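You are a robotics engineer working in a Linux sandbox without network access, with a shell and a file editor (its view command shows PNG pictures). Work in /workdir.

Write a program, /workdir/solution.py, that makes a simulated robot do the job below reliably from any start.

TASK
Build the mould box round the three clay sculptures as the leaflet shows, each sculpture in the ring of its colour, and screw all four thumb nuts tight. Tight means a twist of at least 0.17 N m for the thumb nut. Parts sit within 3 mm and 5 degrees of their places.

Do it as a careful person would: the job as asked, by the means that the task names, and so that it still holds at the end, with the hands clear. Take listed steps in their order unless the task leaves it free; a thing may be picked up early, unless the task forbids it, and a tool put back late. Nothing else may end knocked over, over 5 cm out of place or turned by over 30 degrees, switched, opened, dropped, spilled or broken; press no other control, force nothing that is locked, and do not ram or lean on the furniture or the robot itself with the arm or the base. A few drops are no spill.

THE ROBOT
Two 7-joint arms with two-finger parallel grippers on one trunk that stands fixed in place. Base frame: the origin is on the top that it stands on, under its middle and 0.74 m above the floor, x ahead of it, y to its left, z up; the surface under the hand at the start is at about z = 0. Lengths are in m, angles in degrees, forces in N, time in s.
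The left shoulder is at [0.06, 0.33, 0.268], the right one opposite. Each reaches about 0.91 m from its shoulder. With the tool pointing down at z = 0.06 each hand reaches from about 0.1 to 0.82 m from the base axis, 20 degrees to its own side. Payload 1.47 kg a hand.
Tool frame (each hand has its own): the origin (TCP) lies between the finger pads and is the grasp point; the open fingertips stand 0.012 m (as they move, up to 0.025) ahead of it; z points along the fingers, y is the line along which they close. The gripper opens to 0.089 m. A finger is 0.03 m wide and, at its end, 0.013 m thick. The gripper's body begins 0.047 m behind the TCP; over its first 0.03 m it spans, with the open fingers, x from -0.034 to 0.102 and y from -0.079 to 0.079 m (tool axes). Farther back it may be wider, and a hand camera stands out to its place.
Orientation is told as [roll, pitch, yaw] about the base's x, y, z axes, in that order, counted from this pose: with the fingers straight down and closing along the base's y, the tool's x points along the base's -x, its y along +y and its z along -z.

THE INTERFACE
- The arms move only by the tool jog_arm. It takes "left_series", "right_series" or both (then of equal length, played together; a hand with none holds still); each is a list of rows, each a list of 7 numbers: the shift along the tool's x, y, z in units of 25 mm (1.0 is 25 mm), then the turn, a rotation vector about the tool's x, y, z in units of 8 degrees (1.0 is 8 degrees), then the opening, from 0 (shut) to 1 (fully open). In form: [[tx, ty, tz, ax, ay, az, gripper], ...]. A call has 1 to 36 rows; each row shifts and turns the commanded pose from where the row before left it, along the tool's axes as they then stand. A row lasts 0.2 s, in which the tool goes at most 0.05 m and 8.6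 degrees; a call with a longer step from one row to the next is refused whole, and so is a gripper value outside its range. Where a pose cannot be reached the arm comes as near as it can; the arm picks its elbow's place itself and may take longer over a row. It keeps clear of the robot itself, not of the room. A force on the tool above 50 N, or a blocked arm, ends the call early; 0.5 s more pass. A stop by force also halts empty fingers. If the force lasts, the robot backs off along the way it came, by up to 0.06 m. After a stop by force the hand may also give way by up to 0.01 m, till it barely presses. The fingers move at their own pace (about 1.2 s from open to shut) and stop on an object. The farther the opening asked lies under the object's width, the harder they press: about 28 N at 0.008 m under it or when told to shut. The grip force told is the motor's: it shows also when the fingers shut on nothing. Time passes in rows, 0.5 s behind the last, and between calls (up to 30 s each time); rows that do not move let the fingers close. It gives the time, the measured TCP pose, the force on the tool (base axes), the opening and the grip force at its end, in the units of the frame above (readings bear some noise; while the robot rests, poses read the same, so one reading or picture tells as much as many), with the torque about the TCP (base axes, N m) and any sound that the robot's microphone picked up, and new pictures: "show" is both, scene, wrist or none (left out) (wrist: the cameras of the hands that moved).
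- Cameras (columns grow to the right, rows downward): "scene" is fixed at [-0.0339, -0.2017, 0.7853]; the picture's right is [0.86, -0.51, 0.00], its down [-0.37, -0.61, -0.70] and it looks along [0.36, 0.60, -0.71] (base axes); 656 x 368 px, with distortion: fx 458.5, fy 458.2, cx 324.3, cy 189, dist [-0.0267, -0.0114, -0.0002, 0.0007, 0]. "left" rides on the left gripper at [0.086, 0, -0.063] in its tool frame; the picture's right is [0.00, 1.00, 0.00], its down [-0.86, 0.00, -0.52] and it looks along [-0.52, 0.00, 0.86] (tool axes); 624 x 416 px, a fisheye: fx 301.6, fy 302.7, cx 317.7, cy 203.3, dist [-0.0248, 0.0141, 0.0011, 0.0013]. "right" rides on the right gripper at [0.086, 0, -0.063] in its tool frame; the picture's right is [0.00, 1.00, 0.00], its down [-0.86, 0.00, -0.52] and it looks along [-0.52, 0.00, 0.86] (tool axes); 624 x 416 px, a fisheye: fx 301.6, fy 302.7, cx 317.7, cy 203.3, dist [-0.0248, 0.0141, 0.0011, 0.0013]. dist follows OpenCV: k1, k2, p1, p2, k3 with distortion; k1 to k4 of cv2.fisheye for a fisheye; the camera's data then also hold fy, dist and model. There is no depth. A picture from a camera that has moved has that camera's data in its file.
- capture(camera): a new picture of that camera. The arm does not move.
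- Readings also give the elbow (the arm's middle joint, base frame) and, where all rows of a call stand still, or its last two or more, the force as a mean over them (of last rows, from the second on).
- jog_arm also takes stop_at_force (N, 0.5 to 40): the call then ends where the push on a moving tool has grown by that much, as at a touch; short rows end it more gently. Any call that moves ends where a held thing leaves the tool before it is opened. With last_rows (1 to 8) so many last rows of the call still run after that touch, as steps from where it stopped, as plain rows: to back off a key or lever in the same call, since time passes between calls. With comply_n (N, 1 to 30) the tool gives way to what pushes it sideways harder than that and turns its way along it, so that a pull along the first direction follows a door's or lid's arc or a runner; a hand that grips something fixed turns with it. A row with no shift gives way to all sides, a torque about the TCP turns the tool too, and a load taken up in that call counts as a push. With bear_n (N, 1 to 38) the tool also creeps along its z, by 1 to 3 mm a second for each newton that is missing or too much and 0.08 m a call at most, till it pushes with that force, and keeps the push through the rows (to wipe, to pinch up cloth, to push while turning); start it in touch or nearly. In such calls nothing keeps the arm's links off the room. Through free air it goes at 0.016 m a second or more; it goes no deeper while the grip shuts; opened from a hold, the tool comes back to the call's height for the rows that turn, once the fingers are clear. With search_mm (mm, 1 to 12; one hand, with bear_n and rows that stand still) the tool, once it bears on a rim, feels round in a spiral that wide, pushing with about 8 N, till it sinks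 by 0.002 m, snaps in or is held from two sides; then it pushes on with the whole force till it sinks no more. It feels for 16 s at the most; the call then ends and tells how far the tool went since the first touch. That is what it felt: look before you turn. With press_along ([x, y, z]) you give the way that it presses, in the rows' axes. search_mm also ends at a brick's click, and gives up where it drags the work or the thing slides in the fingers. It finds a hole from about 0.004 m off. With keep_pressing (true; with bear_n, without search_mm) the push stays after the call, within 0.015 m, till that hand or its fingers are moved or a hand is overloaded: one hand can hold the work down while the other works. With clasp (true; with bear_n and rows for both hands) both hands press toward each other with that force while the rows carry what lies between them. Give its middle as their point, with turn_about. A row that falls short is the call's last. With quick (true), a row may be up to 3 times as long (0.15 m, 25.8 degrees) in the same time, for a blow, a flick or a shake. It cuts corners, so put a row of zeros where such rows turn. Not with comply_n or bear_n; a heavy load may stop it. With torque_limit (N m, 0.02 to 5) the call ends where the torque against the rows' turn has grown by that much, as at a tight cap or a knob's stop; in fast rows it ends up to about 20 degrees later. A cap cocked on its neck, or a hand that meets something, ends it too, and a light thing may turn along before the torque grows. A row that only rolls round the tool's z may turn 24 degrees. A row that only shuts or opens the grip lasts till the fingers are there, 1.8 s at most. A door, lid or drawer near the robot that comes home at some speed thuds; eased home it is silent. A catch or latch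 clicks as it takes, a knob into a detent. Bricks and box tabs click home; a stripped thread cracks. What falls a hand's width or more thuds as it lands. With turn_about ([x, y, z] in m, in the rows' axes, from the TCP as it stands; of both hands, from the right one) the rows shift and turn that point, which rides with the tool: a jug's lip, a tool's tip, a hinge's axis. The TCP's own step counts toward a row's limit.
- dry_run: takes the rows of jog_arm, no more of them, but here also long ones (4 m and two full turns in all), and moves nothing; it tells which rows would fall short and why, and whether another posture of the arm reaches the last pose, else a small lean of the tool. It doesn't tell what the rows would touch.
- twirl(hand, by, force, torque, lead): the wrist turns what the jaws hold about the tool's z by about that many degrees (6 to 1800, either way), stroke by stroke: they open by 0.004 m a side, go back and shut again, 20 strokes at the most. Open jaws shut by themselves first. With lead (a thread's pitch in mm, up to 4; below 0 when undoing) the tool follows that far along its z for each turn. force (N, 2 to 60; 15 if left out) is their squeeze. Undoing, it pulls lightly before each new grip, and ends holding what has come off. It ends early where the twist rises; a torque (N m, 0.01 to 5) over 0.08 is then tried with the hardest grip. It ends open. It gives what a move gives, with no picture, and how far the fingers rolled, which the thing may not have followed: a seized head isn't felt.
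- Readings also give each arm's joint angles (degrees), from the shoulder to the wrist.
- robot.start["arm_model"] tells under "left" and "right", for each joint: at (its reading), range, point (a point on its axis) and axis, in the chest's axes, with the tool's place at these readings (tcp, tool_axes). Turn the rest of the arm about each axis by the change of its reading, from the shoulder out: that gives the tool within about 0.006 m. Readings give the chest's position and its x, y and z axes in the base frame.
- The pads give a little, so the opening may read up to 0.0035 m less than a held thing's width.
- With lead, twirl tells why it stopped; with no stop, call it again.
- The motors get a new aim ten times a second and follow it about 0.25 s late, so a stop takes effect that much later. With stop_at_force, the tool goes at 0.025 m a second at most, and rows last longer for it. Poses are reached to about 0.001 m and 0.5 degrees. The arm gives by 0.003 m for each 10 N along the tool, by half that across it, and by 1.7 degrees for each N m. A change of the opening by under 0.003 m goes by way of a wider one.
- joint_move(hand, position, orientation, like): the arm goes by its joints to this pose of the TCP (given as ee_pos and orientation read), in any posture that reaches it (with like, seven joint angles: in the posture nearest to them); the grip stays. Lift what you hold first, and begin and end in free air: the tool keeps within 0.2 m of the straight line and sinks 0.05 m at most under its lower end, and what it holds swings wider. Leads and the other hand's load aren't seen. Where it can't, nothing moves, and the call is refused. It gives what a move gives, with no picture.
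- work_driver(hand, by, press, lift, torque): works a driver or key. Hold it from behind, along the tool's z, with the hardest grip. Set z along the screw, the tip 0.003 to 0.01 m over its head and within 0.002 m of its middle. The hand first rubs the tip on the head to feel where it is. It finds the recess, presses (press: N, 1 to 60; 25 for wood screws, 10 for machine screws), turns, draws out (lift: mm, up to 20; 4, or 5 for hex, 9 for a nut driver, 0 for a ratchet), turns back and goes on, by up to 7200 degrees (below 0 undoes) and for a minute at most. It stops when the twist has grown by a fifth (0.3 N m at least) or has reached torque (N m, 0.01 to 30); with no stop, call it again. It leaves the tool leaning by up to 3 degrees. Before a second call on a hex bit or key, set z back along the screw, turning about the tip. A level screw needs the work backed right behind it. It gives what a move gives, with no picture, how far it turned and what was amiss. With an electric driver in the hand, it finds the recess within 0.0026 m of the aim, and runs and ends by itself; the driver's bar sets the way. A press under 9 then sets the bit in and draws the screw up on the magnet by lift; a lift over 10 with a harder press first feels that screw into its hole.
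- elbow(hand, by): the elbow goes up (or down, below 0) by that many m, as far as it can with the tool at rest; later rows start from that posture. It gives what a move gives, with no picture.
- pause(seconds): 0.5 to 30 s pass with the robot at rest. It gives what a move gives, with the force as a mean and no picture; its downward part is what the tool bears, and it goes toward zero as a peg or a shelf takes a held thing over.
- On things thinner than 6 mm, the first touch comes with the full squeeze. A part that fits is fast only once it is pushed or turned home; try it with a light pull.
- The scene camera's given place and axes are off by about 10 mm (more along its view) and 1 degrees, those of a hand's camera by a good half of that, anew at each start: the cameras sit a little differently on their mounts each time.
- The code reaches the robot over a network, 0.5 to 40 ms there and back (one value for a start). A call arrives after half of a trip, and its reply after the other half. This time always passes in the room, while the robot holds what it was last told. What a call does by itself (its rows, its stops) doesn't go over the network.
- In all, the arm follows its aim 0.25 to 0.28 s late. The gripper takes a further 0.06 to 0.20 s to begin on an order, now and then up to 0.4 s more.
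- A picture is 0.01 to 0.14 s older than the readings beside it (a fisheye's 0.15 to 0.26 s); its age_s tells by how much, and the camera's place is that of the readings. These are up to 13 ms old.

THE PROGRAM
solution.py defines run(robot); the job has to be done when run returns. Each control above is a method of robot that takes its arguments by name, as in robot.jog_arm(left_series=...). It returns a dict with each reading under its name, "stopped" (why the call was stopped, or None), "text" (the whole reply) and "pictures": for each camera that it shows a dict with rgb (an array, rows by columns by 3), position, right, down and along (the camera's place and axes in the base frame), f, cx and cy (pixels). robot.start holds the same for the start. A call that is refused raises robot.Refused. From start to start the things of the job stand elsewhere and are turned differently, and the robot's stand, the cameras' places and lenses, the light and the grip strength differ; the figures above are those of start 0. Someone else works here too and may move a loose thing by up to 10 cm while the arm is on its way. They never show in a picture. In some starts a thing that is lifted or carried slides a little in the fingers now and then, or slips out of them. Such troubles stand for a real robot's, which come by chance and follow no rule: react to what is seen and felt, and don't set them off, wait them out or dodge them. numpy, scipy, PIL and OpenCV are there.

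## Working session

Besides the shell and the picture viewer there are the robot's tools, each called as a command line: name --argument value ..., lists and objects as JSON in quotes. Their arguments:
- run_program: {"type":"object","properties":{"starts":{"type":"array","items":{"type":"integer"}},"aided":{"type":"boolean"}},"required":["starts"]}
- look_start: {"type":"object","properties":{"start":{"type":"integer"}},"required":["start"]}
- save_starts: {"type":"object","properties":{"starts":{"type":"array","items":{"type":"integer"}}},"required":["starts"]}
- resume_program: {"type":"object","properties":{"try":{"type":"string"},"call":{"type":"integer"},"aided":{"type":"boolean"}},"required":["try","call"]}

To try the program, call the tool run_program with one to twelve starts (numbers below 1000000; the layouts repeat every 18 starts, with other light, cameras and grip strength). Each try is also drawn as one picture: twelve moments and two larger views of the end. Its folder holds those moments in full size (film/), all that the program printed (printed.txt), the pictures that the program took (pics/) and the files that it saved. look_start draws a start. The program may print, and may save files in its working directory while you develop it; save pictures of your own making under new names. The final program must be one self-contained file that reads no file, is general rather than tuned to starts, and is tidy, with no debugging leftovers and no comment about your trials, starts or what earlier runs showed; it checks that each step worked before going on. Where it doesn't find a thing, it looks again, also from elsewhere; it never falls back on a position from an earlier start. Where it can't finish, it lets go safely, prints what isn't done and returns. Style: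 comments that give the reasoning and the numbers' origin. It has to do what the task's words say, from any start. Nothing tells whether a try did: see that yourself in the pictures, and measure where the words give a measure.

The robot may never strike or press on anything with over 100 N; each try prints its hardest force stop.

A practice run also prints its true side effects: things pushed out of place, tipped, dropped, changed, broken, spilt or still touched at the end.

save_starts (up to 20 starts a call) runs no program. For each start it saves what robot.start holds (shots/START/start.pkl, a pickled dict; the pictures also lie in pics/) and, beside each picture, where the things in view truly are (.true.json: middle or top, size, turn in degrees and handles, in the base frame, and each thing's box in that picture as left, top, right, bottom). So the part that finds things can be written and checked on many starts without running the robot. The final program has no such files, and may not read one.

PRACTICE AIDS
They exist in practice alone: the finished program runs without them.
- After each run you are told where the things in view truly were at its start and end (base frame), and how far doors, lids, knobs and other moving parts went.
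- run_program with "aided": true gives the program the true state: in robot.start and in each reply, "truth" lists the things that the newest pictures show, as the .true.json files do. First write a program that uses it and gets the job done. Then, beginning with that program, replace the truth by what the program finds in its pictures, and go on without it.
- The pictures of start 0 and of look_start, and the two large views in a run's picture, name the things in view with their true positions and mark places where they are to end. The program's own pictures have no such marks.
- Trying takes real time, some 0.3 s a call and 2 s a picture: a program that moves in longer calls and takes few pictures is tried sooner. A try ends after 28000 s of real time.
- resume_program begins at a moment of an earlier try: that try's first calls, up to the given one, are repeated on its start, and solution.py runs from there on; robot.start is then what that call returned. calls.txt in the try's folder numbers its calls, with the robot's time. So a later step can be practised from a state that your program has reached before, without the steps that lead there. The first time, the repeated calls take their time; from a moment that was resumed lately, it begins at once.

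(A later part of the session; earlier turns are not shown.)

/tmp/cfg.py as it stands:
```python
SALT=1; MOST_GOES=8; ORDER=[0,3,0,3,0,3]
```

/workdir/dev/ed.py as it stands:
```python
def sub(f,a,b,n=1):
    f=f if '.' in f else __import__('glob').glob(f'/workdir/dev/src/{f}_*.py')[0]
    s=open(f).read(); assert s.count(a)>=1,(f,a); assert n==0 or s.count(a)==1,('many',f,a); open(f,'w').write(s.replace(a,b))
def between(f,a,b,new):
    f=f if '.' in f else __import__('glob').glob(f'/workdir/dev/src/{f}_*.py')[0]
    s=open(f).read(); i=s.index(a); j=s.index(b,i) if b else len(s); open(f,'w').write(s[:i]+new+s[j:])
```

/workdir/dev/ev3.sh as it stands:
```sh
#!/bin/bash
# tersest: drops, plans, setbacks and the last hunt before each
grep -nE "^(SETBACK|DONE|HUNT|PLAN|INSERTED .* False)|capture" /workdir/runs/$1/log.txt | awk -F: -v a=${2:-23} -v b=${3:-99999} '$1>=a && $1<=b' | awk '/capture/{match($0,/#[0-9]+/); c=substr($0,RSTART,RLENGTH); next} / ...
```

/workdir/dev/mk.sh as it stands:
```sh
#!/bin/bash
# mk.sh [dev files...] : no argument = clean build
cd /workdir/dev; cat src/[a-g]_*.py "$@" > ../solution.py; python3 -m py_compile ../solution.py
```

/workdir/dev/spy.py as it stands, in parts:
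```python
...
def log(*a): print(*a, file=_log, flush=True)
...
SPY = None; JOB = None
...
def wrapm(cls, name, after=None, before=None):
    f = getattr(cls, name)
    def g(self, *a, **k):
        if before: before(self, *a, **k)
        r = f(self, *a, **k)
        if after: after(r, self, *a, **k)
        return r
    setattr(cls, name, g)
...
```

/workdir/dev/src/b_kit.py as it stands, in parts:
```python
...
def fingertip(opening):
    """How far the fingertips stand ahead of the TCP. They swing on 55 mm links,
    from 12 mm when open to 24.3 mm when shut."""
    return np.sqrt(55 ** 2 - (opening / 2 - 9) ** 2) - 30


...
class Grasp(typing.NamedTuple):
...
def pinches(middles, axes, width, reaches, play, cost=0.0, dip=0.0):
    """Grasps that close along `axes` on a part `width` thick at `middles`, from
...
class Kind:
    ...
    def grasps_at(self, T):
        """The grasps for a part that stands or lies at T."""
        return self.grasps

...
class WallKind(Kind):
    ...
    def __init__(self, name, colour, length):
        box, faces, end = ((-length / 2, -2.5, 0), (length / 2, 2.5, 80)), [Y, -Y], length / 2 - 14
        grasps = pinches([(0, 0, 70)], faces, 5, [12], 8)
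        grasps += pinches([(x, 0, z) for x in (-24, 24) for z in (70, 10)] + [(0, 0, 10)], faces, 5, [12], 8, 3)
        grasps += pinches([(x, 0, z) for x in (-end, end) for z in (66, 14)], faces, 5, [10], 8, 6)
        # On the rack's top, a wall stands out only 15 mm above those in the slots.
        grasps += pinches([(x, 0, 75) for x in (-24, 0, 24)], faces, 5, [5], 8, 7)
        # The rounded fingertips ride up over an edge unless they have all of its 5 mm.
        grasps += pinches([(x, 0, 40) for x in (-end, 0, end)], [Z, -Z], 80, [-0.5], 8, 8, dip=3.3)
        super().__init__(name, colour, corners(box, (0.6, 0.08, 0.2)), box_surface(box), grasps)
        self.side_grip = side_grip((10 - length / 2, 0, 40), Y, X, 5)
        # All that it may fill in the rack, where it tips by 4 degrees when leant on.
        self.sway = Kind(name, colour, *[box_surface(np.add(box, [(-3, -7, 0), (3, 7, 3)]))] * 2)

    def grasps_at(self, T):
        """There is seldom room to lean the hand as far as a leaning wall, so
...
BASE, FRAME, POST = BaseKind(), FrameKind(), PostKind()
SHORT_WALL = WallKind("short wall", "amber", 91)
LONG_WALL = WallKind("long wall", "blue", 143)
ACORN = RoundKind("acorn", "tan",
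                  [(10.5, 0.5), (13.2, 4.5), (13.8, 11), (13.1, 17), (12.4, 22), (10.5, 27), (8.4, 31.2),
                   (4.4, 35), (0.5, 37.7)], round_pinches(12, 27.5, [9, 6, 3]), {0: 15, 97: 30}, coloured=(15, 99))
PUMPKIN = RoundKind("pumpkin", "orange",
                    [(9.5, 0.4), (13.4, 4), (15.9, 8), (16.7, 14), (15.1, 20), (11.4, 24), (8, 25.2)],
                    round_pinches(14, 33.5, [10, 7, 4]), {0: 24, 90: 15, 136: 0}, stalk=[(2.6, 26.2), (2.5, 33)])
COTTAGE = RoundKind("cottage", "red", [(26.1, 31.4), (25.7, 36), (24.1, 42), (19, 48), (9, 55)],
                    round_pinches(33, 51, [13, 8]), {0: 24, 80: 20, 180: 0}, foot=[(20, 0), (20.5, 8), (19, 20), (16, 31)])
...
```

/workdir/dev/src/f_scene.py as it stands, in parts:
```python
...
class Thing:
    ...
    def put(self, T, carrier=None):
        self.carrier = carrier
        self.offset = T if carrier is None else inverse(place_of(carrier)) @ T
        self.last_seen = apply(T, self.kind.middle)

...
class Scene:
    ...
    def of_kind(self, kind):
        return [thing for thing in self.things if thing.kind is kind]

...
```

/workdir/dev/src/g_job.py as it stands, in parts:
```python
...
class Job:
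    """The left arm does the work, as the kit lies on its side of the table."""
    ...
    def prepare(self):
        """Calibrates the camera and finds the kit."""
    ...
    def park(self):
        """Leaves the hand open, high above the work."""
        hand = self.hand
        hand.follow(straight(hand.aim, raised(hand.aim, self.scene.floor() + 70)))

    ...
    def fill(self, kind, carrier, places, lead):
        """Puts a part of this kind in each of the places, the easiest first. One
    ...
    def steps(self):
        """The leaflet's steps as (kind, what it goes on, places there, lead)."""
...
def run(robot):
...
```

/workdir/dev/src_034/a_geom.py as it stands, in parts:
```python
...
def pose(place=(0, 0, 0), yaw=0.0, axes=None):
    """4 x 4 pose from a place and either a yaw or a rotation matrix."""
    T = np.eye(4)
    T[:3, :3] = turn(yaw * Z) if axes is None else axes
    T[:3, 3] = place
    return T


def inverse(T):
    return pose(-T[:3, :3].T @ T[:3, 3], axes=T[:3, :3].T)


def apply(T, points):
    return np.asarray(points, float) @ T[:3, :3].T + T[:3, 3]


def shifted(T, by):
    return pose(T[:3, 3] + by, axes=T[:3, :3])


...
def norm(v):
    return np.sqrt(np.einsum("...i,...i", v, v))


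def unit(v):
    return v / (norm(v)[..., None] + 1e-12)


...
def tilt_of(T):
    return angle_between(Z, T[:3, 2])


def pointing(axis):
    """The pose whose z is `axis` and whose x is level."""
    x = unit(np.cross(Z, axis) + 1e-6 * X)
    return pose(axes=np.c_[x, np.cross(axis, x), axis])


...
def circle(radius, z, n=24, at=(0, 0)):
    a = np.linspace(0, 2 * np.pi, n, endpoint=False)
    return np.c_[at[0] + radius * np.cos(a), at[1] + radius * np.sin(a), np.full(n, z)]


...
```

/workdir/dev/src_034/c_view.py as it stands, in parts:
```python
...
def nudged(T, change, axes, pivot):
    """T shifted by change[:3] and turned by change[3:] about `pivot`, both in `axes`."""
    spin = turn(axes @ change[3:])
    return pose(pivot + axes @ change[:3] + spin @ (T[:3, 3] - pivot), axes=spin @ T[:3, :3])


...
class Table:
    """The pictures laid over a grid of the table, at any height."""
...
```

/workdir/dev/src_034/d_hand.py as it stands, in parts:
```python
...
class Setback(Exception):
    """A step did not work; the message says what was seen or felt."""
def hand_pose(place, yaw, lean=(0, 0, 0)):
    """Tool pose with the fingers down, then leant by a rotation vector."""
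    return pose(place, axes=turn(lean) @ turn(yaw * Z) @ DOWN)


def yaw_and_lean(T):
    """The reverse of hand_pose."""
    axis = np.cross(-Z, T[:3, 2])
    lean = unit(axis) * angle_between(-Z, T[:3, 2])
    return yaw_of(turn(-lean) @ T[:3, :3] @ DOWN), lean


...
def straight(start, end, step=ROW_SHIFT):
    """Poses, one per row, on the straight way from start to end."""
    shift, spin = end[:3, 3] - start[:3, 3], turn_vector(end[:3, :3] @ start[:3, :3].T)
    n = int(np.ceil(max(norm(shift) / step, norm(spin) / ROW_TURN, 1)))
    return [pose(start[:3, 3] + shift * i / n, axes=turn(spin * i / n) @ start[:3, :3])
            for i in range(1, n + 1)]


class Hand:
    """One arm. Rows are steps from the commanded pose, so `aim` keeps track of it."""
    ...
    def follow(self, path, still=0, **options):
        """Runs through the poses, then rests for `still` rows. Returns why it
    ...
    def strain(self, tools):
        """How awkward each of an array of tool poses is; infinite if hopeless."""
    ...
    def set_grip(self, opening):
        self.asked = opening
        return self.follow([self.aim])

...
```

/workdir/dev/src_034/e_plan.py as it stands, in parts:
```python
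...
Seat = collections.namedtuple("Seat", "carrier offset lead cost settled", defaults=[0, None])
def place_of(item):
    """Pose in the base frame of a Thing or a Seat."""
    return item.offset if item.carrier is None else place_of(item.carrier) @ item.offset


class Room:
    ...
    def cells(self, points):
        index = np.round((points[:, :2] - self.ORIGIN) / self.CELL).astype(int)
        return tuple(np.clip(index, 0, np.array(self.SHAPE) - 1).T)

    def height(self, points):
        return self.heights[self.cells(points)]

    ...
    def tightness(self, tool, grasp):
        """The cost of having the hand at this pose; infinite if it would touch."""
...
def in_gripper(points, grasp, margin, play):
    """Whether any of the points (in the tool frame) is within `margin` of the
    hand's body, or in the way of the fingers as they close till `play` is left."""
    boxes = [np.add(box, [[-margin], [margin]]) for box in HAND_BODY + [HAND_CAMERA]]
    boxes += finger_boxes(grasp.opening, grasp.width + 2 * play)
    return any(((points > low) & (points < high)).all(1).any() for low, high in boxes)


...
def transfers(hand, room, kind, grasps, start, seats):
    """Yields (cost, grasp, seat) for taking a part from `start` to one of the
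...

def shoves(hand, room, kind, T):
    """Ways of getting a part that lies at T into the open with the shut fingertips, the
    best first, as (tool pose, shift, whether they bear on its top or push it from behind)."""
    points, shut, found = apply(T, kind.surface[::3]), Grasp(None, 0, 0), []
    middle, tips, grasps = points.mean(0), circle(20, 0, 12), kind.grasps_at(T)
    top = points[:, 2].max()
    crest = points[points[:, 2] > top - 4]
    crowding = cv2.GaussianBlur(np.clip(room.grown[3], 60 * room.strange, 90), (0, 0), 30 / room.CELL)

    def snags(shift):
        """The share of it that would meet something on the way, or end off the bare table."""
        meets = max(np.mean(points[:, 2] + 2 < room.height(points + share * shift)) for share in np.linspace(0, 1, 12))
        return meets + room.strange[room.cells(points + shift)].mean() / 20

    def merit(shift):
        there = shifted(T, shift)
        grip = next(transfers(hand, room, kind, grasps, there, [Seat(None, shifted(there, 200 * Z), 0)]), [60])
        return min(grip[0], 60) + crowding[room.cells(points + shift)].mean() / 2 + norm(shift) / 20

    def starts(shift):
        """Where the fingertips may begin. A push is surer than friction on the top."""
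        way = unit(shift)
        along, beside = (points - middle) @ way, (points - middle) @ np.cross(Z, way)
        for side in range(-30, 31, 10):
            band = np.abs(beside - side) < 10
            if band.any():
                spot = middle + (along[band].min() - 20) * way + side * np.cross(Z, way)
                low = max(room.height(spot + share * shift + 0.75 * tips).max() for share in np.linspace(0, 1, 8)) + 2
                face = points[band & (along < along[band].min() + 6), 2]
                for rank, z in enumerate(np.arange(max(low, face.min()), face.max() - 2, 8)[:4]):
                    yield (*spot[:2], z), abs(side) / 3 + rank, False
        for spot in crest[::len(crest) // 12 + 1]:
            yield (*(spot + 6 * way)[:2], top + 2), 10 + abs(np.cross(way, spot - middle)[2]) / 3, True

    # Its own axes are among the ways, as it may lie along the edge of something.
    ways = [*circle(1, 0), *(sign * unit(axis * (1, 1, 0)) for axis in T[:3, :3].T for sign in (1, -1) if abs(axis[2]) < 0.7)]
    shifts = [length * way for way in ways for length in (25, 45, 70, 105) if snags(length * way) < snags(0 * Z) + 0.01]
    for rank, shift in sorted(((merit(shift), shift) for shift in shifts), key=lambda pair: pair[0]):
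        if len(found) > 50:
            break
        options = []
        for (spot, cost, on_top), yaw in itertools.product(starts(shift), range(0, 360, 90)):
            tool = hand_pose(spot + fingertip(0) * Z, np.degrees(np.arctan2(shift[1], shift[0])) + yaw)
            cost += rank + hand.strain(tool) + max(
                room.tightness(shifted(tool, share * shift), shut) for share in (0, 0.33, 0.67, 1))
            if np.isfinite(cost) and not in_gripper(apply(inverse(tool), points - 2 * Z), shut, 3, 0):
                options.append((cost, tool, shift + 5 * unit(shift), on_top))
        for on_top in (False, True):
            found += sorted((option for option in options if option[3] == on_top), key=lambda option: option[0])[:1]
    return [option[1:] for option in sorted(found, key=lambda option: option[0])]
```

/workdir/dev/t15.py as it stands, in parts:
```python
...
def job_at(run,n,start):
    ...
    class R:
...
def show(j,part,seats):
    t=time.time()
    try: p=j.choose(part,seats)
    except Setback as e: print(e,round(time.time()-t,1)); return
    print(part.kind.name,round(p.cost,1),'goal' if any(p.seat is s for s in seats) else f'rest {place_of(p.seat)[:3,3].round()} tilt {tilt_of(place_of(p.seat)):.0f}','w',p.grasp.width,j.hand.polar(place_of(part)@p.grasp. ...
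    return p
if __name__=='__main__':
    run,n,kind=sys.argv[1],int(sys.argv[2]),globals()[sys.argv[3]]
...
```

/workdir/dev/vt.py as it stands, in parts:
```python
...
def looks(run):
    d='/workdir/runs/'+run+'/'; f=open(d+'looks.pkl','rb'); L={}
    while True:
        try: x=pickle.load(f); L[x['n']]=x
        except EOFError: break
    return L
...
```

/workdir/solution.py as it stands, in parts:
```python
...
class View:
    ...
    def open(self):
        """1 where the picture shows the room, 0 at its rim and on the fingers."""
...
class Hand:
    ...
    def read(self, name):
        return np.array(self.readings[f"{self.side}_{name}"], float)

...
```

```bash
cd /workdir/dev; cp -r src src_038; cat > e7.py <<'E'
from ed import *
between('e','def shoves(',None,'''def shoves(hand, room, kind, T):
    """Ways of getting a part that lies at T into the open with the shut fingertips, the
    best first, as (tool pose, shift, whether they bear on its top or push it from behind)."""
    points, shut, found = apply(T, kind.surface[::3]), Grasp(None, 0, 0), []
    middle, tips, grasps = points.mean(0), circle(20, 0, 12), kind.grasps_at(T)
    top, lying = points[:, 2].max(), isinstance(kind, WallKind) and abs(T[2, 1]) > 0.8
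    crowding = cv2.GaussianBlur(np.clip(room.grown[3], 60 * room.strange, 90), (0, 0), 30 / room.CELL)

    def after(shift):
        """A wall that lies over the edge of something ends flat, on top of that or beside it."""
        if not lying:
            return shifted(T, shift)
        floor = min(np.median(room.height(middle + shift + tips)), top - 5)
        tilt = yaw_and_lean(pointing(-T[:3, 1] * np.sign(T[2, 1])))[1]
        return nudged(T, np.r_[shift[:2], floor + 2.5 - middle[2], -tilt], np.eye(3), middle)

    def snags(end):
        """The share of it that would meet something on the way, or end off the bare table."""
        last, play = apply(end, kind.surface[::3]), 5 if lying else 2
        meets = max(np.mean(now[:, 2] + play < room.height(now)) for now in np.linspace(points, last, 12))
        return meets + room.strange[room.cells(last)].mean() / 20

    def merit(shift):
        there = after(shift)
        grip = next(transfers(hand, room, kind, grasps, there, [Seat(None, shifted(there, 200 * Z), 0)]), [60])
        hemmed = 0 if lying and grip[0] < 60 else crowding[room.cells(points + shift)].mean() / 2
        return min(grip[0], 60) + hemmed + norm(shift) / 20

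    def starts(shift):
        """Where the fingertips may begin. A push is surer than friction on the top,
        except for a lying wall, whose edge is too low for them."""
        way = unit(shift)
        along, beside = (points - middle) @ way, (points - middle) @ np.cross(Z, way)
        for side in range(-30, 31, 10):
            band = np.abs(beside - side) < 10
            if band.any():
                spot = middle + (along[band].min() - 20) * way + side * np.cross(Z, way)
                low = max(room.height(spot + share * shift + 0.75 * tips).max() for share in np.linspace(0, 1, 8)) + 2
                face = points[band & (along < along[band].min() + 6), 2]
                for rank, z in enumerate(np.arange(max(low, face.min()), face.max() - 2, 8)[:4]):
                    yield (*spot[:2], z), abs(side) / 3 + rank + 20 * lying, False
        if lying:
            # Drawn from ahead of its middle, it follows without turning.
            for back in (14, 26, 38):
                spot = middle + (along[np.abs(beside) < 4].max() - back) * way
                yield (*spot[:2], points[norm((points - spot)[:, :2]) < 20, 2].max() + 2), back / 6, True
        else:
            crest = points[points[:, 2] > top - 4]
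            for spot in crest[::len(crest) // 12 + 1]:
                yield (*(spot + 6 * way)[:2], top + 2), 10 + abs(np.cross(way, spot - middle)[2]) / 3, True

    # Its own axes are among the ways, as it may lie along the edge of something.
    level = [unit(axis * (1, 1, 0)) for axis in T[:3, :3].T if abs(axis[2]) < 0.7]
    shifts = [length * way for way in [*circle(1, 0), *level, *-np.array(level)] for length in (25, 45, 70, 105)]
    shifts = [shift for shift in shifts if snags(after(shift)) < snags(T) + 0.01]
    for rank, shift in sorted(((merit(shift), shift) for shift in shifts), key=lambda pair: pair[0]):
        if len(found) > 50:
            break
        options = []
        for (spot, cost, on_top), yaw in itertools.product(starts(shift), range(0, 360, 90)):
            tool = hand_pose(spot + fingertip(0) * Z, np.degrees(np.arctan2(shift[1], shift[0])) + yaw)
            cost += rank + hand.strain(tool) + max(
                room.tightness(shifted(tool, share * shift), shut) for share in (0, 0.33, 0.67, 1))
            if np.isfinite(cost) and not in_gripper(apply(inverse(tool), points - 2 * Z), shut, 3, 0):
                options.append((cost, tool, shift + 5 * unit(shift), on_top))
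        for on_top in (False, True):
            found += sorted((option for option in options if option[3] == on_top), key=lambda option: option[0])[:1]
    return [option[1:] for option in sorted(found, key=lambda option: option[0])]
''')
sub('b','''        grasps += pinches([(x, 0, 40) for x in (-end, 0, end)], [Z, -Z], 80, [-0.5], 8, 8, dip=3.3)
''','''        # Held far from its middle, it swings down and out of them.
        for x in (0, -end / 2, end / 2, -end, end):
            grasps += pinches([(x, 0, 40)], [Z, -Z], 80, [-0.5], 8, 8 + (x / 18) ** 2, dip=3.3)
''')
E
python3 e7.py; ./mk.sh; cat > t27.py <<'E'
from t15 import *
cases=[('037_start72',60,SHORT_WALL,0),('037_start72',91,SHORT_WALL,0),('037_start72',322,LONG_WALL,1),('037_start72',385,LONG_WALL,1),('037_start72',476,LONG_WALL,1),
('037_start75',57,SHORT_WALL,0),('037_start75',143,SHORT_WALL,0),('037_start75',473,LONG_WALL,1),('037_start75',592,LONG_WALL,1),('037_start75',759,SHORT_WALL,0),('037_start75',1025,LONG_WALL,1)]
def setup(run,n,kind,i):
    L=looks(run); n=min(m for m in L if m>n)
    j=job_at(run,n,int(run.split('start')[1])); sc=j.scene; part=sc.of_kind(kind)[i]
    done=[ACORN,PUMPKIN,COTTAGE,POST]+([SHORT_WALL] if kind is LONG_WALL else [])
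    for k,carrier,places,lead in j.steps():
        if k in done:
            for t,T in zip(sc.of_kind(k),places): t.put(place_of(carrier)@T,carrier)
        if k is kind: sc.of_kind(k)[1-i].put(place_of(carrier)@places[0],carrier); seats=[Seat(carrier,places[1]@A,lead) for A in k.same]
    spots, room = Table.SPOTS.reshape(-1, 3), sc.room()
    strange = ~sc.bare & (job_at(run,n,int(run.split('start')[1])).scene.room().grown[2][room.cells(spots)] < 4)
    sc.strange = spots[ndimage.binary_opening(strange.reshape(Table.SPOTS.shape[:2]), np.ones((3, 3))).ravel()]
    return j,part,seats
if __name__=='__main__':
  for c in cases:
    j,part,seats=setup(*c); T=place_of(part); R=place_of(j.scene.rack); print(c[:2],'in rack frame',apply(inverse(R)@T,part.kind.middle).round(),round(tilt_of(T)),end=' ')
    show(j,part,seats)
    t=time.time(); r=shoves(j.hand,j.scene.room(part),part.kind,T); print('   ',len(r),round(time.time()-t),[(apply(inverse(R),tool[:3,3]).round().tolist(),(shift@R[:3,:3]).round()[:2].tolist(),top) for tool,shift,top in r[:3]])
E
python3 t27.py
```

```text
('037_start72', 60) in rack frame [  -1. -101.   15.] 71 no way was found to grip the short wall 0.4
    51 3 [([5.0, -125.0, 41.0], [12.0, -49.0], True), ([18.0, -121.0, 43.0], [52.0, -54.0], True), ([14.0, -128.0, 41.0], [24.0, -44.0], True)]
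('037_start72', 91) in rack frame [  33. -121.    2.] 91 no way was found to grip the short wall 0.1
    52 3 [([32.0, -147.0, 31.0], [-1.0, -30.0], True), ([31.0, -147.0, 31.0], [-2.0, -30.0], True), ([25.0, -147.0, 31.0], [-9.0, -29.0], True)]
('037_start72', 322) in rack frame [ -1. 104.  14.] 72 no way was found to grip the long wall 0.3
    18 1 [([-1.0, 79.0, 55.0], [-0.0, -30.0], True), ([-1.0, 79.0, 55.0], [-0.0, -50.0], True), ([6.0, 78.0, 55.0], [12.0, -49.0], True)]
('037_start72', 385) in rack frame [ -3. 118.   3.] 90 no way was found to grip the long wall 0.1
    8 0 [([-13.0, 136.0, 31.0], [-14.0, 26.0], True), ([-61.0, 119.0, 31.0], [-50.0, 1.0], True), ([-61.0, 118.0, 31.0], [-50.0, 0.0], True)]
('037_start72', 476) in rack frame [-44. 121.   2.] 90 no way was found to grip the long wall 0.1
    14 1 [([-101.0, 121.0, 31.0], [-30.0, -0.0], True), ([-89.0, 123.0, 31.0], [-30.0, 1.0], True), ([-10.0, 120.0, 31.0], [30.0, -1.0], True)]
('037_start75', 57) in rack frame [  0. -96.  16.] 68 no way was found to grip the short wall 0.5
    51 3 [([-2.0, -120.0, 43.0], [-8.0, -75.0], True), ([0.0, -120.0, 43.0], [-0.0, -75.0], True), ([24.0, -126.0, 41.0], [47.0, -59.0], True)]
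('037_start75', 143) in rack frame [  12. -118.    2.] 90 no way was found to grip the short wall 0.1
    51 2 [([1.0, -145.0, 31.0], [-18.0, -47.0], True), ([9.0, -144.0, 31.0], [-5.0, -50.0], True), ([36.0, -149.0, 31.0], [31.0, -39.0], True)]
('037_start75', 473) in rack frame [ 0. 93. 15.] 69 no way was found to grip the long wall 0.4
    9 1 [([-39.0, 61.0, 58.0], [-39.0, -31.0], True), ([-20.0, 64.0, 58.0], [-30.0, -40.0], True), ([4.0, 67.0, 58.0], [8.0, -49.0], True)]
('037_start75', 592) in rack frame [-29. 113.   2.] 90 no way was found to grip the long wall 0.1
    21 1 [([-53.0, 143.0, 31.0], [-31.0, 39.0], True), ([-66.0, 127.0, 31.0], [-28.0, 11.0], True), ([-63.0, 117.0, 31.0], [-30.0, 3.0], True)]
('037_start75', 759) in rack frame [  1. -93.  15.] 71 no way was found to grip the short wall 0.5
    51 3 [([-2.0, -118.0, 42.0], [-8.0, -75.0], True), ([1.0, -118.0, 42.0], [0.0, -75.0], True), ([12.0, -119.0, 42.0], [30.0, -69.0], True)]
('037_start75', 1025) in rack frame [  1. 111.  13.] 73 no way was found to grip the long wall 0.4
    23 1 [([1.0, 86.0, 53.0], [-1.0, -50.0], True), ([-2.0, 86.0, 53.0], [-6.0, -50.0], True), ([-21.0, 82.0, 53.0], [-45.0, -60.0], True)]
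```

```bash
cd /workdir/dev; cat > e7.py <<'E'
from ed import *
sub('e','floor = min(np.median(room.height(middle + shift + tips)), top - 5)','floor = min(room.height(middle + shift + tips / 2).min(), top - 5)')
E
python3 e7.py; cat > slips2.py <<'E'


# practice harness: real sequence without sculptures; the outer walls slide out during the lift and topple outward
_rng = None; ARMED = None; DROPPED = set()
def _arm(j, p, held, seat):
    global ARMED
    if isinstance(p.kind, WallKind) and id(p) not in DROPPED:
        DROPPED.add(id(p)); R = place_of(j.scene.rack); y = apply(inverse(R), j.hand.pose[:3, 3])[1]
        if abs(y) > 40: ARMED = R[:3, 1] * np.sign(y)
wrapm(Job, 'carry', None, _arm)
wrapm(Job, 'prop_up', lambda r, j, p: log('PLAN prop_up', r))
_go = Hand.go
def _dropping(h, path, still=0):
    global ARMED
    if ARMED is None: return _go(h, path, still)
    way, ARMED = ARMED, None; up = _rng.uniform(38, 72); side = _rng.uniform(2.4, 3.6) * SIDE
    h.follow(straight(h.aim, shifted(h.aim, up * Z + side * way), 22))
    h.set_grip(h.opening + 4); h.follow(straight(h.aim, shifted(h.aim, 40 * Z), 22)); h.set_grip(0)
    raise Setback(f'DROP up {up:.0f} side {side:.1f}')
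Hand.go = _dropping
def _run(robot):
    global _rng
    _rng = np.random.default_rng(int(abs(SPY.start['left_ee_pos'][0]) * 1e5) + SALT)
    job = Job(robot); job.prepare()
    for step in job.steps()[3:6]:
        try: job.fill(*step)
        except Lost as e: print('LOST', e); log('DONE LOST', e); break
        print('ok', step[0].name, round(SPY.clock))
    job.park()
E
echo "SALT=1; SIDE=1; MOST_GOES=8" > /tmp/cfg.py; ./mk.sh spy.py slips2.py /tmp/cfg.py
```

```text
(no output)
```

run_program --starts '[72,75]' --aided true

```text
start 72: the simulator could not run this start; take another

start 75: the simulator could not run this start; take another
```

```bash
cd /workdir; ls -la runs | tail -5; ls -la runs/038* 2>/dev/null; df -h /workdir /tmp; free -g; python3 -c "import ast;ast.parse(open('solution.py').read());print('parses')"; ps aux --sort=-%mem | head -8
```

```text
drwxr-xr-x  4 agent agent 4096 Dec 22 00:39 037_start70
drwxr-xr-x  4 agent agent 4096 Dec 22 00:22 037_start72
drwxr-xr-x  4 agent agent 4096 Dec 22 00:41 037_start75
drwxr-xr-x  4 agent agent 4096 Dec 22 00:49 038_start72
drwxr-xr-x  4 agent agent 4096 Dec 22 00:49 038_start75
runs/038_start72:
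total 200
drwxr-xr-x  4 agent agent   4096 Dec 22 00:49 .
drwxr-xr-x 64 agent agent   4096 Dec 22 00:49 ..
drwxr-xr-x  2 agent agent   4096 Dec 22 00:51 .link
-rw-r--r--  1 agent agent   4976 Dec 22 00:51 log.txt
-rw-r--r--  1 agent agent  50684 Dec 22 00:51 looks.pkl
drwxr-xr-x  2 agent agent   4096 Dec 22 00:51 pics
-rw-r--r--  1 agent agent    117 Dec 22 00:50 printed.txt
-rw-r--r--  1 agent agent 122391 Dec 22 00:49 solution.py

runs/038_start75:
total 196
drwxr-xr-x  4 agent agent   4096 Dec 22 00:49 .
drwxr-xr-x 64 agent agent   4096 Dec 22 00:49 ..
drwxr-xr-x  2 agent agent   4096 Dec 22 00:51 .link
-rw-r--r--  1 agent agent   4790 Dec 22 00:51 log.txt
-rw-r--r--  1 agent agent  50845 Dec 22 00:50 looks.pkl
drwxr-xr-x  2 agent agent   4096 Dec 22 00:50 pics
-rw-r--r--  1 agent agent      0 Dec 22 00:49 printed.txt
-rw-r--r--  1 agent agent 122391 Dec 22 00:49 solution.py
Filesystem      Size  Used Avail Use% Mounted on
/dev/vda        252G  3.1G   79G   4% /
/dev/vda        252G  3.1G   79G   4% /
               total        used        free      shared  buff/cache   available
Mem:               3           0           3           0           0           3
Swap:              0           0           0
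parses
USER       PID %CPU %MEM    VSZ   RSS TTY      STAT START   TIME COMMAND
root         1  0.2  0.3  69856 14316 ?        S<Ll Dec21   1:19 /process_api --firecracker-init --addr 0.0.0.0:2024 --max-ws-buffer-size 32768 --block-local-connections --log-vsock-port 5002 --control-vsock-port 5001 --listen-vsock-port 2024 --tcp-readiness-only --auth-required
agent      814  0.0  0.1   5936  4920 ?        Ss   Dec21   0:00 bash /dev/fd/3
agent     7653  0.0  0.1   7112  4196 ?        R    00:51   0:00 ps aux --sort=-%mem
agent     7654  0.0  0.0   7696  3280 ?        S    00:51   0:00 head -8
agent     7643  0.0  0.0   5936  3168 ?        S    00:51   0:00 bash /dev/fd/3
agent     7644  0.0  0.0   5676  2808 ?        S    00:51   0:00 bash /dev/fd/3
```

```bash
cd /workdir/runs; for s in 72 75; do cat 038_start$s/printed.txt; tail -12 038_start$s/log.txt | cut -c1-220; done
```

```text
corner post: stopped in row 11 (left hand): the held thing left the tool; the commanded pose is now the measured one
refit True 0.78/436 rack [168.9 678.7  10. ] yaw -118.8 tilt 0.0
refit True 0.75/817 trestle [427.9 683.3   7. ] yaw -106.0 tilt 0.0
refit True 1.00/44 acorn [168.4 142.9  19.1] yaw 7.5 tilt 0.0 | err [0.4 0.9 0.1] yaw -71.0 tilt 0
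refit True 1.00/71 pumpkin [102.8 195.2  16.7] yaw 1.6 tilt 0.0 | err [ 0.8  1.2 -0.3] yaw -81.0 tilt 0
refit True 0.86/147 cottage [208.1 282.8  27.5] yaw 0.2 tilt 0.0 | err [ 0.1  0.8 -0.5] yaw -103.0 tilt 0
confirm False 0.05/99 off [-0.6  0.   1.7] corner post [215.7 521.3  54. ] yaw -92.0 tilt 0.0 | err [-265.3  259.3   16. ] yaw -88.0 tilt 71
confirm False 0.18/249 off [-0.6 -0.1  0.8] corner post [210.3 365.4  54. ] yaw -2.0 tilt 0.0 | err [-228.7  144.4    6. ] yaw -99.0 tilt 0
confirm False 0.08/84 off [-0.5 -0.5  3. ] corner post [314.2 361.8  54. ] yaw 88.0 tilt 0.0 | err [-124.8  140.8    6. ] yaw -99.0 tilt 0
confirm False 0.07/174 off [0.5 0.6 0.5] corner post [319.6 517.7  54. ] yaw 178.0 tilt 0.0 | err [-161.4  255.7   16. ] yaw -88.0 tilt 71
HUNT True ['0.74/248', '0.62/271', '0.91/211', '0.76/239'] corner post [481.7 263.   38.1] yaw -86.9 tilt 70.9 | err [0.7 1.  0.1] yaw -88.0 tilt 71
  #45 77s jog_a L24 p[488.9 280.8 154.9] o[ 0.3  0.1 75.9] F[-0.1 -0.1 -0.2] T-0.04 w88.2  
  #46 capture
INSERTED corner post True [-0.4  0.4  0.6]
  #41 66s jog_a L1 p[235.8 496.2  87.7] o[  0.    0.2 -87.4] F[-0.   0.5  0.2] T-0.02 w35.9  
  #42 68s jog_a L4 p[237.5 494.9 153.7] o[  0.1   0.3 -87.3] F[0.3 0.7 0.7] T0.0 w36.5  
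  #44 69s jog_a L4 p[237.6 494.9 153.4] o[  0.    0.2 -87.4] F[ 0.  -0.1 -0. ] T0.03 w35.8  
  #45 capture
  #47 70s jog_a L5 p[309.8 497.9 153.1] o[  0.    0.2 -87.4] F[ 0.3  0.1 -0.1] T0.01 w35.8  
  #48 capture
refit True 0.92/571 base [291.8 421.3  57. ] yaw -87.3 tilt 0.0 | err [-0.2 -0.7  0. ] yaw -87.0 tilt 0
confirm True 0.89/241 off [-0.3  0.3  0.4] corner post [236.1 496.8  54. ] yaw -87.3 tilt 0.0 | err [ 0.1 -0.2  0. ] yaw -87.0 tilt 0
DONE True corner post 70s cpu 12
PLAN corner post cost 2.8 goal 22 36 [371. -18.  83. -72.   0.   0.   0.] [ 329.   32.   89. -209.    0.    0.    0.]
  #50 74s jog_a L13 p[414.8 213.7 126.8] o[  0.1  -0.1 -89.9] F[ 0.3  0.  -0. ] T-0.02 w35.8  
```

run_program --starts '[90,93]' --aided true

```text
start 90: the program ran to its end; ended at 552 s after 323 calls; force stops 0; side effects: none; picture: runs/039_start90/film.png
truly, at the start (base frame, m): mould box base middle [0.265, 0.44, 0.057], turned -92.0 degrees; clay cottage middle [0.208, 0.282, 0.028], turned -103.0 degrees; clay pumpkin middle [0.102, 0.194, 0.017], turned -81.0 degrees; clay acorn middle [0.168, 0.142, 0.019], turned -71.0 degrees; corner post middle [0.447, 0.272, 0.048], turned -99.0 degrees; corner post middle [0.439, 0.221, 0.048], turned -99.0 degrees; corner post middle [0.431, 0.169, 0.048], turned -99.0 degrees; corner post middle [0.422, 0.118, 0.048], turned -99.0 degrees; short wall middle [0.113, 0.708, 0.045], turned -119.0 degrees; short wall middle [0.15, 0.688, 0.045], turned -119.0 degrees; long wall middle [0.187, 0.668, 0.045], turned -119.0 degrees; long wall middle [0.223, 0.648, 0.045], turned -119.0 degrees; clamp frame middle [0.428, 0.682, 0.018], turned -106.0 degrees; pouring funnel middle [0.312, 0.25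, 0.039], turned -99.0 degrees; depth pin middle [0.299, 0.171, 0.031], turned -99.0 degrees; thumb nut middle [0.386, 0.288, 0.015], turned -99.0 degrees
truly, at the end (base frame, m): mould box base middle [0.265, 0.441, 0.057], turned -92.0 degrees; clay cottage middle [0.208, 0.282, 0.028], turned -103.0 degrees; clay acorn middle [0.168, 0.142, 0.019], turned -71.0 degrees; corner post middle [0.216, 0.52, 0.054], turned -92.0 degrees; corner post middle [0.319, 0.517, 0.054], turned 176.0 degrees; corner post middle [0.21, 0.364, 0.054], turned -2.0 degrees; corner post middle [0.314, 0.361, 0.054], turned 88.0 degrees; short wall middle [0.149, 0.69, 0.023], turned -119.0 degrees; short wall middle [0.268, 0.519, 0.054], turned 178.0 degrees; long wall middle [0.187, 0.668, 0.045], turned -119.0 degrees; long wall middle [0.223, 0.648, 0.045], turned -119.0 degrees; clamp frame middle [0.428, 0.682, 0.018], turned -106.0 degrees; thumb nut middle [0.386, 0.288, 0.015], turned -99.0 degrees; thumb nut middle [0.377, 0.233, 0.015], turned -99.0 degrees; wall rack middle [0.168, 0.678, 0.01], turned -119.0 degrees; tall stem middle [0.375, -0.485, 0.03], turned -90.0 degrees
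ok corner post 193
short wall: DROP up 50 side 3.6
short wall: no way was found to grip the short wall
short wall: no way was found to grip the short wall
short wall: no way was found to grip the short wall
short wall: no way was found to grip the short wall
short wall: no way was found to grip the short wall
short wall: no way was found to grip the short wall
short wall: no way was found to grip the short wall
LOST the short wall could not be fitted

start 93: the program ran to its end; ended at 1731 s after 960 calls; force stops 0; side effects: none; picture: runs/039_start93/film.png
truly, at the start (base frame, m): mould box base middle [0.292, 0.422, 0.057], turned -87.0 degrees; clay cottage middle [0.151, 0.262, 0.028], turned -56.0 degrees; clay pumpkin middle [0.167, 0.185, 0.017], turned -62.0 degrees; clay acorn middle [0.215, 0.117, 0.019], turned -77.0 degrees; corner post middle [0.413, 0.268, 0.048], turned -90.0 degrees; corner post middle [0.413, 0.216, 0.048], turned -90.0 degrees; corner post middle [0.413, 0.164, 0.048], turned -90.0 degrees; corner post middle [0.413, 0.112, 0.048], turned -90.0 degrees; short wall middle [0.175, 0.644, 0.045], turned -69.0 degrees; short wall middle [0.215, 0.659, 0.045], turned -69.0 degrees; long wall middle [0.254, 0.674, 0.045], turned -69.0 degrees; long wall middle [0.293, 0.689, 0.045], turned -69.0 degrees; clamp frame middle [0.456, 0.671, 0.018], turned -84.0 degrees; pouring funnel middle [0.283, 0.225, 0.039], turned -90.0 degrees; depth pin middle [0.283, 0.145, 0.031], turned -90.0 degrees; thumb nut middle [0.35, 0.274, 0.015], turned -90.0 degrees
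truly, at the end (base frame, m): mould box base middle [0.291, 0.422, 0.057], turned -87.0 degrees; clay cottage middle [0.151, 0.262, 0.028], turned -56.0 degrees; clay pumpkin middle [0.167, 0.185, 0.017], turned -62.0 degrees; clay acorn middle [0.215, 0.117, 0.019], turned -77.0 degrees; corner post middle [0.234, 0.497, 0.054], turned -84.0 degrees; corner post middle [0.339, 0.503, 0.054], turned -174.0 degrees; corner post middle [0.243, 0.342, 0.054], turned 3.0 degrees; corner post middle [0.347, 0.348, 0.054], turned 92.0 degrees; short wall middle [0.287, 0.5, 0.054], turned 3.0 degrees; short wall middle [0.295, 0.345, 0.054], turned -177.0 degrees; long wall middle [0.343, 0.425, 0.054], turned -87.0 degrees; long wall middle [0.239, 0.419, 0.054], turned 93.0 degrees; clamp frame middle [0.456, 0.671, 0.018], turned -84.0 degrees; pouring funnel middle [0.283, 0.225, 0.039], turned -90.0 degrees; depth pin middle [0.283, 0.145, 0.031], turned -90.0 degrees; thumb nut middle [0.35, 0.274, 0.015], turned -90.0 degrees
ok corner post 197
short wall: DROP up 64 side 3.1
short wall: no way was found to grip the short wall
short wall: the grip on the short wall is 14 mm wide
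short wall: the fingers touched something above the short wall
short wall: the short wall is not where it was
short wall: the fingers touched something above the short wall
short wall: the fingers touched something above the short wall
short wall: the grip on the short wall is 9 mm wide
short wall: no way was found to grip the short wall
short wall: no way was found to grip the short wall
short wall: no way was found to grip the short wall
short wall: no way was found to grip the short wall
short wall: no way was found to grip the short wall
short wall: no way was found to grip the short wall
short wall: no way was found to grip the short wall
short wall: DROP up 56 side 2.7
short wall: no way was found to grip the short wall
ok short wall 1540
long wall: DROP up 69 side 3.4
ok long wall 1730
```

```bash
cd /workdir/dev; for s in 90 93; do echo == $s; ./ev3.sh 039_start$s 1 | grep -v "corner post"; done
```

```text
== 90
180:PLAN short cost 0 goal 5 21 [369 76 88 -194 0 0 0] [281 42 97 -224 0 0 0]
221:DONE True short 230s
222:PLAN short cost 2 goal 5 21 [382 82 88 -200 0 0 0] [205 9 97 -191 0 0 0]
237:!! DROP up 50 side 3
276:HUNT True short [148 690 23] y-118 t 90 | 90 #196
277:!! no way
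278:PLAN prop_up False
279:PLAN shoves 0 0 [] 0
316:HUNT True short [147 691 23 ] y61 t 88 | 90 #217
317:!! no way
318:PLAN prop_up False
319:PLAN shoves 0 0 [] 0
356:HUNT True short [148 690 22] y-118 t 89 | 90 #238
357:!! no way
358:PLAN prop_up False
359:PLAN shoves 0 0 [] 0
394:HUNT True short [148 690 22] y61 t 91 | 90 #259
395:!! no way
396:PLAN prop_up False
397:PLAN shoves 0 0 [] 0
432:HUNT True short [147 690 23 ] y61 t 90 | 90 #280
433:!! no way
434:PLAN prop_up False
435:PLAN shoves 0 0 [] 0
470:HUNT True short [147 690 22] y-118 t 90 | 90 #301
471:!! no way
472:PLAN prop_up False
473:PLAN shoves 0 0 [] 0
509:HUNT True short [148 690 22] y61 t 90 | 90 #322
510:!! no way
511:DONE LOST the short could not be fitted
== 93
171:PLAN short cost 0 goal 5 21 [335 70 88 -139 0 0 0] [236 3 97 -181 0 0 0]
186:!! DROP up 64 side 3
244:HUNT True short [187 649 40] y-69 t 33 | 34 #177
245:!! no way
246:DONE False short 269s
247:PLAN short cost 13 REST tilt 0 5 21 [348 62 100 -131 0 0 0] [317 67 100 -136 0 0 0]
258:!! the grip on the short is 14 mm wide
292:PLAN short cost 1 goal 5 21 [366 64 88 -133 0 0 0] [236 3 97 -181 0 0 0]
301:!! the fingers touched something above the short
338:PLAN short cost 2 goal 5 21 [367 65 88 -313 0 0 0] [236 3 97 -181 0 0 0]
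342:!! the short is not where it was
401:HUNT True short [219 660 45 ] y-68 t 4 | 4 #277
402:PLAN short cost 8 goal 5 21 [372 64 87 -133 -8 14 0] [239 3 96 -181 0 15 0]
413:!! the fingers touched something above the short
454:PLAN short cost 6 goal 5 21 [365 64 87 -133 11 -10 0] [282 37 96 -214 -8 -12 0]
459:!! the fingers touched something above the short
518:HUNT True short [204 654 54 ] y-69 t 32 | 34 #349
519:PLAN short cost 12 goal 5 23 [369 64 92 -135 10 13 0] [236 3 97 -181 0 0 0]
530:!! the grip on the short is 9 mm wide
572:HUNT True short [208 656 54] y-70 t 20 | 14 #379
573:!! no way
574:DONE False short 621s
614:HUNT True short [208 656 54] y109 t 20 | 14 #400
615:!! no way
616:PLAN prop_up False
617:PLAN shoves 52 26 [243 668 111] [-104 -36 0] False 11
668:PLAN short cost 4 goal 5 21 [358 65 88 -137 0 0 0] [236 3 97 -181 0 0 0]
701:DONE True short 789s
738:HUNT True short [138 631 16 ] y-70 t 68 | 111 #478
739:!! no way
740:PLAN prop_up False
741:PLAN shoves 41 20 [115 625 43] [-72 -19 0] True 2
787:HUNT True short [138 631 15] y109 t 68 | 111 #507
788:!! no way
789:PLAN prop_up False
790:PLAN shoves 47 23 [118 597 40] [-55 -95 0] True 2
843:HUNT True short [137 631 16 ] y-70 t 68 | 111 #541
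844:!! no way
845:PLAN prop_up False
846:PLAN shoves 43 21 [114 625 43] [-72 -19 0] True 2
892:HUNT True short [135 632 15] y109 t 68 | 110 #570
893:!! no way
894:PLAN prop_up False
895:PLAN shoves 45 22 [112 626 42] [-72 -19 0] True 2
946:HUNT True short [119 626 12] y109 t 73 | 105 #601
947:!! no way
948:PLAN prop_up False
949:PLAN shoves 52 26 [92 626 39] [-50 0 0] True 2
1015:HUNT True short [86 635 2] y-70 t 89 | 90 #645
1017:PLAN short cost 41 REST tilt 90 80 89 [321 86 18 -157 -0 -0 0] [409 -79 19 -171 -0 -0 0]
1032:!! DROP up 56 side 2
1132:HUNT True short [97 640 2] y108 t 89 | 90 #724
1133:!! no way
1134:PLAN prop_up False
1135:PLAN shoves 51 38 [69 641 31] [-30 0 0] True 2
1187:HUNT True short [76 654 2] y-71 t 89 | 90 #756
1188:PLAN short cost 16 AIR 80 89 [325 87 18 -159 -0 0 0] [295 -36 326 -54 -0 0 0]
1221:PLAN short cost 1 goal 5 21 [294 -36 356 -235 -0 0 0] [285 37 97 -214 0 0 0]
1270:DONE True short 1540s
1271:PLAN long cost 1 goal 5 21 [388 61 88 -132 0 0 0] [299 19 97 -105 0 0 0]
1309:DONE True long 1577s
1310:PLAN long cost 3 goal 5 21 [421 57 88 -128 0 0 0] [200 27 97 -114 0 0 0]
1331:!! DROP up 69 side 3
1370:HUNT True long [247 670 22] y-69 t 90 | 90 #891
1371:PLAN long cost 15 AIR 80 89 [389 61 38 -131 -0 0 0] [281 -31 326 -239 0 -0 0]
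1406:PLAN long cost 4 goal 5 21 [284 -31 360 -239 -0 0 0] [200 27 97 -293 0 0 0]
1451:DONE True long 1730s
```

```bash
cd /workdir/runs; for d in 039_start90 039_start93 037_start70 037_start72 037_start75 031_start61 031_start64 031_start67; do echo $d $(stat -c %y $d/solution.py | cut -c12-19) first pic $(ls -tr $d/pics/*.png | head -1 | xargs stat -c %y | cut -c12-19) last pic $(ls -t $d/pics/*.png | head -1 | xargs stat -c %y| cut -c12-19) film $(stat -c %y $d/film.png | cut -c12-19) npics $(ls $d/pics/*.png | wc -l) $(grep -oE "cpu [0-9]+" $d/log.txt | tail -1); done; nproc; ls -l --time-style=full-iso 039_start93/pics/*.png | awk '{print substr($7,1,8)}' | sort | awk 'NR%15==1' | tr '\n' ' '
```

```text
039_start90 00:58:13 first pic 00:00:00 last pic 00:00:00 film 00:00:00 npics 85 cpu 12
039_start93 00:58:13 first pic 00:00:00 last pic 00:00:00 film 00:00:00 npics 224 cpu 442
037_start70 00:07:25 first pic 00:00:00 last pic 00:00:00 film 00:00:00 npics 171 cpu 155
037_start72 00:07:25 first pic 00:00:00 last pic 00:00:00 film 00:00:00 npics 111 cpu 111
037_start75 00:07:25 first pic 00:00:00 last pic 00:00:00 film 00:00:00 npics 252 cpu 355
031_start61 20:01:00 first pic 00:00:00 last pic 00:00:00 film 00:00:00 npics 118 cpu 111
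031_start64 20:00:58 first pic 00:00:00 last pic 00:00:00 film 00:00:00 npics 114 cpu 50
031_start67 20:00:54 first pic 00:00:00 last pic 00:00:00 film 00:00:00 npics 129 cpu 65
2
00:00:00 00:00:00 00:00:00 00:00:00 00:00:00 00:00:00 00:00:00 00:00:00 00:00:00 00:00:00 00:00:00 00:00:00 00:00:00 00:00:00 00:00:00 
```

```bash
cd /workdir/dev; sed -n 738,946p ../runs/039_start93/log.txt | grep -vE "^(refit|confirm|find)|capture|dry|miss" | cut -c1-170 | awk '/PLAN shoves/{c=10} c>0{print; c--}'
```

```text
PLAN shoves 41 20 (array([115., 625.,  43.]), array([-72., -19.,   0.]), True) 2
  #480 831s jog_a L1 p[157.  637.9 156.6] o[-0.1 -0.3 15.3] F[-0.2  0.   0. ] T0.01 w0.0  
  #481 834s jog_a L12 p[113.6 625.2 129.4] o[  0.1  -0.1 -75.1] F[-0.4 -0.2 -1. ] T0.02 w0.0  
  #482 838s jog_a L10 stop_a=7.0 p[115.  625.   52.4] o[  0.1  -0.1 -75. ] F[ 0.2 -0.9  0.2] T-0.01 w0.0  
  #483 840s jog_a L10 stop_a=2 p[114.9 626.1  37.6] o[  0.1  -0.1 -75. ] F[-0.3 -0.2 -0.1] T0.04 w0.0 STOP row 8 : force 
  #484 846s jog_a L30 bear_n=2.5 stop_a=14.0 p[ 42.7 606.2  24.4] o[  0.2   0.  -75. ] F[2.1 0.4 3.1] T0.0 w0.0  
  #485 847s jog_a L1 p[ 42.6 606.2  24.4] o[  0.1   0.  -75. ] F[2.  0.4 3.2] T-0.01 w0.0  
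  #486 849s jog_a L6 p[ 44.9 605.2 154.1] o[  0.1   0.2 -75. ] F[0.2 0.5 0.1] T0.03 w0.0  
  #488 852s jog_a L11 p[288.6 655.8 276.1] o[   0.    -0.2 -125. ] F[0.5 0.1 0.1] T0.0 w88.9  
  #491 855s jog_a L12 p[453.7 364.5 276.3] o[   0.    -0.1 -175. ] F[ 0.3 -0.5 -0.2] T0.0 w88.9  
PLAN shoves 47 23 (array([118., 597.,  40.]), array([-55., -95.,   0.]), True) 2
  #512 897s jog_a L1 p[158.8 641.6 156.5] o[-0.1  0.2 39.3] F[-0.1 -0.1 -0.2] T0.01 w0.0  
  #513 902s jog_a L23 p[117.1 611.1 128.2] o[   0.2   -0.2 -135.4] F[ 0.1 -0.4  0.4] T-0.01 w0.0  
  #514 906s jog_a L10 stop_a=7.0 p[117.3 610.1  51.4] o[   0.1   -0.1 -135.3] F[ 0.  -0.5  0. ] T0.05 w0.0  
  #515 908s jog_a L3 stop_a=7.0 p[117.9 612.3  48.3] o[   0.1    0.  -135.3] F[-0.6 -0.2 -1.1] T0.02 w0.0  
  #516 909s jog_a L3 stop_a=7.0 p[118.2 611.   44.5] o[   0.1   -0.1 -135.3] F[-0.1  0.   0.4] T0.0 w0.0  
  #517 910s jog_a L7 stop_a=2 p[117.9 610.7  39.9] o[   0.1   -0.1 -135.3] F[-0.3 -0.7  1.8] T-0.03 w0.0 STOP row 4 : force 
  #518 917s jog_a L31 bear_n=2.5 stop_a=14.0 p[ 65.4 558.8  24.6] o[   0.     0.  -135.3] F[0.5 1.3 3.4] T-0.01 w0.0  
  #519 918s jog_a L1 p[ 65.4 558.8  24.6] o[   0.     0.  -135.3] F[1.3 0.7 2.9] T0.02 w0.0  
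  #520 919s jog_a L5 p[ 64.3 558.8 152.4] o[  -0.1    0.1 -135.2] F[0.3 0.5 0.7] T0.0 w0.0  
PLAN shoves 43 21 (array([114., 625.,  43.]), array([-72., -19.,   0.]), True) 2
  #543 960s jog_a L1 p[156.5 629.3 155.7] o[-0.2  0.  -9.3] F[-0.1  0.   0. ] T-0.02 w0.0  
  #544 965s jog_a L24 p[114.2 636.9 129.8] o[  0.1  -0.3 165.1] F[-0.5 -0.3  0.3] T-0.01 w0.0  
  #545 969s jog_a L10 stop_a=7.0 p[114.9 636.9  53.6] o[  0.1  -0.3 165.3] F[ 0.2  0.4 -0.6] T0.0 w0.0  
  #546 971s jog_a L9 stop_a=2 p[115.2 637.1  42.3] o[  0.1  -0.3 165.2] F[ 0.2 -0.6  0.8] T0.02 w0.0 STOP row 6 : force 
  #547 978s jog_a L31 bear_n=2.5 stop_a=14.0 p[ 43.4 656.1  24.3] o[  0.1  -0.1 165.2] F[ 2.2 -0.5  3.6] T-0.01 w0.0  
  #548 978s jog_a L1 p[ 43.4 656.1  24.3] o[  0.1  -0.1 165.2] F[ 2.1 -0.7  3.7] T-0.03 w0.0  
  #549 980s jog_a L5 p[ 41.1 655.3 154.1] o[ -0.1  -0.3 165.3] F[ 0.2 -0.4  0.1] T-0.02 w0.0  
  #551 983s jog_a L13 p[285.2 654.4 276.8] o[  -0.2   -0.1 -124.8] F[ 0.3 -0.   0.1] T0.03 w88.9  
  #554 986s jog_a L12 p[456.1 364.2 276.5] o[   0.    -0.1 -174.9] F[-0.4 -0.6 -0.1] T-0.02 w88.9  
PLAN shoves 45 22 (array([112., 626.,  42.]), array([-72., -19.,   0.]), True) 2
  #573 1021s jog_a L1 p[155.2 637.9 156.9] o[-0.1 -0.1 15.9] F[-0.1 -0.2 -0.1] T0.0 w0.0  
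  #574 1027s jog_a L23 p[192.3 647.  129.7] o[   0.2   -0.2 -164.9] F[ 0.3  0.8 -0.4] T0.01 w0.0  
  #575 1030s jog_a L10 stop_a=7.0 p[191.3 647.1  58.5] o[   0.1   -0.1 -164.9] F[ 0.4 -0.2  0.2] T0.0 w0.0  
  #576 1032s jog_a L3 stop_a=7.0 p[192.6 647.9  56.3] o[   0.1   -0.1 -164.9] F[-0.3 -0.1  0. ] T0.01 w0.0  
  #577 1033s jog_a L4 stop_a=2 p[192.4 647.2  49.4] o[   0.1   -0.1 -164.9] F[-0.4  0.7 -0.3] T0.0 w0.0  
  #578 1037s jog_a L16 stop_a=2.2 p[120.1 627.1  50.4] o[   0.1   -0.1 -164.9] F[ 0.4 -0.6 -0.3] T0.0 w0.0  
  #579 1037s jog_a L1 p[120.1 627.3  50.5] o[   0.1   -0.1 -164.9] F[-0.   0.2  0.1] T0.01 w0.0  
  #580 1039s jog_a L5 p[118.8 626.8 152.4] o[  -0.1   -0.1 -164.9] F[-0.1  0.7  0.3] T0.01 w0.0  
  #582 1041s jog_a L9 p[285.6 654.1 277.3] o[   0.1   -0.2 -125. ] F[ 0.4 -0.1  0.3] T0.0 w88.4  
```

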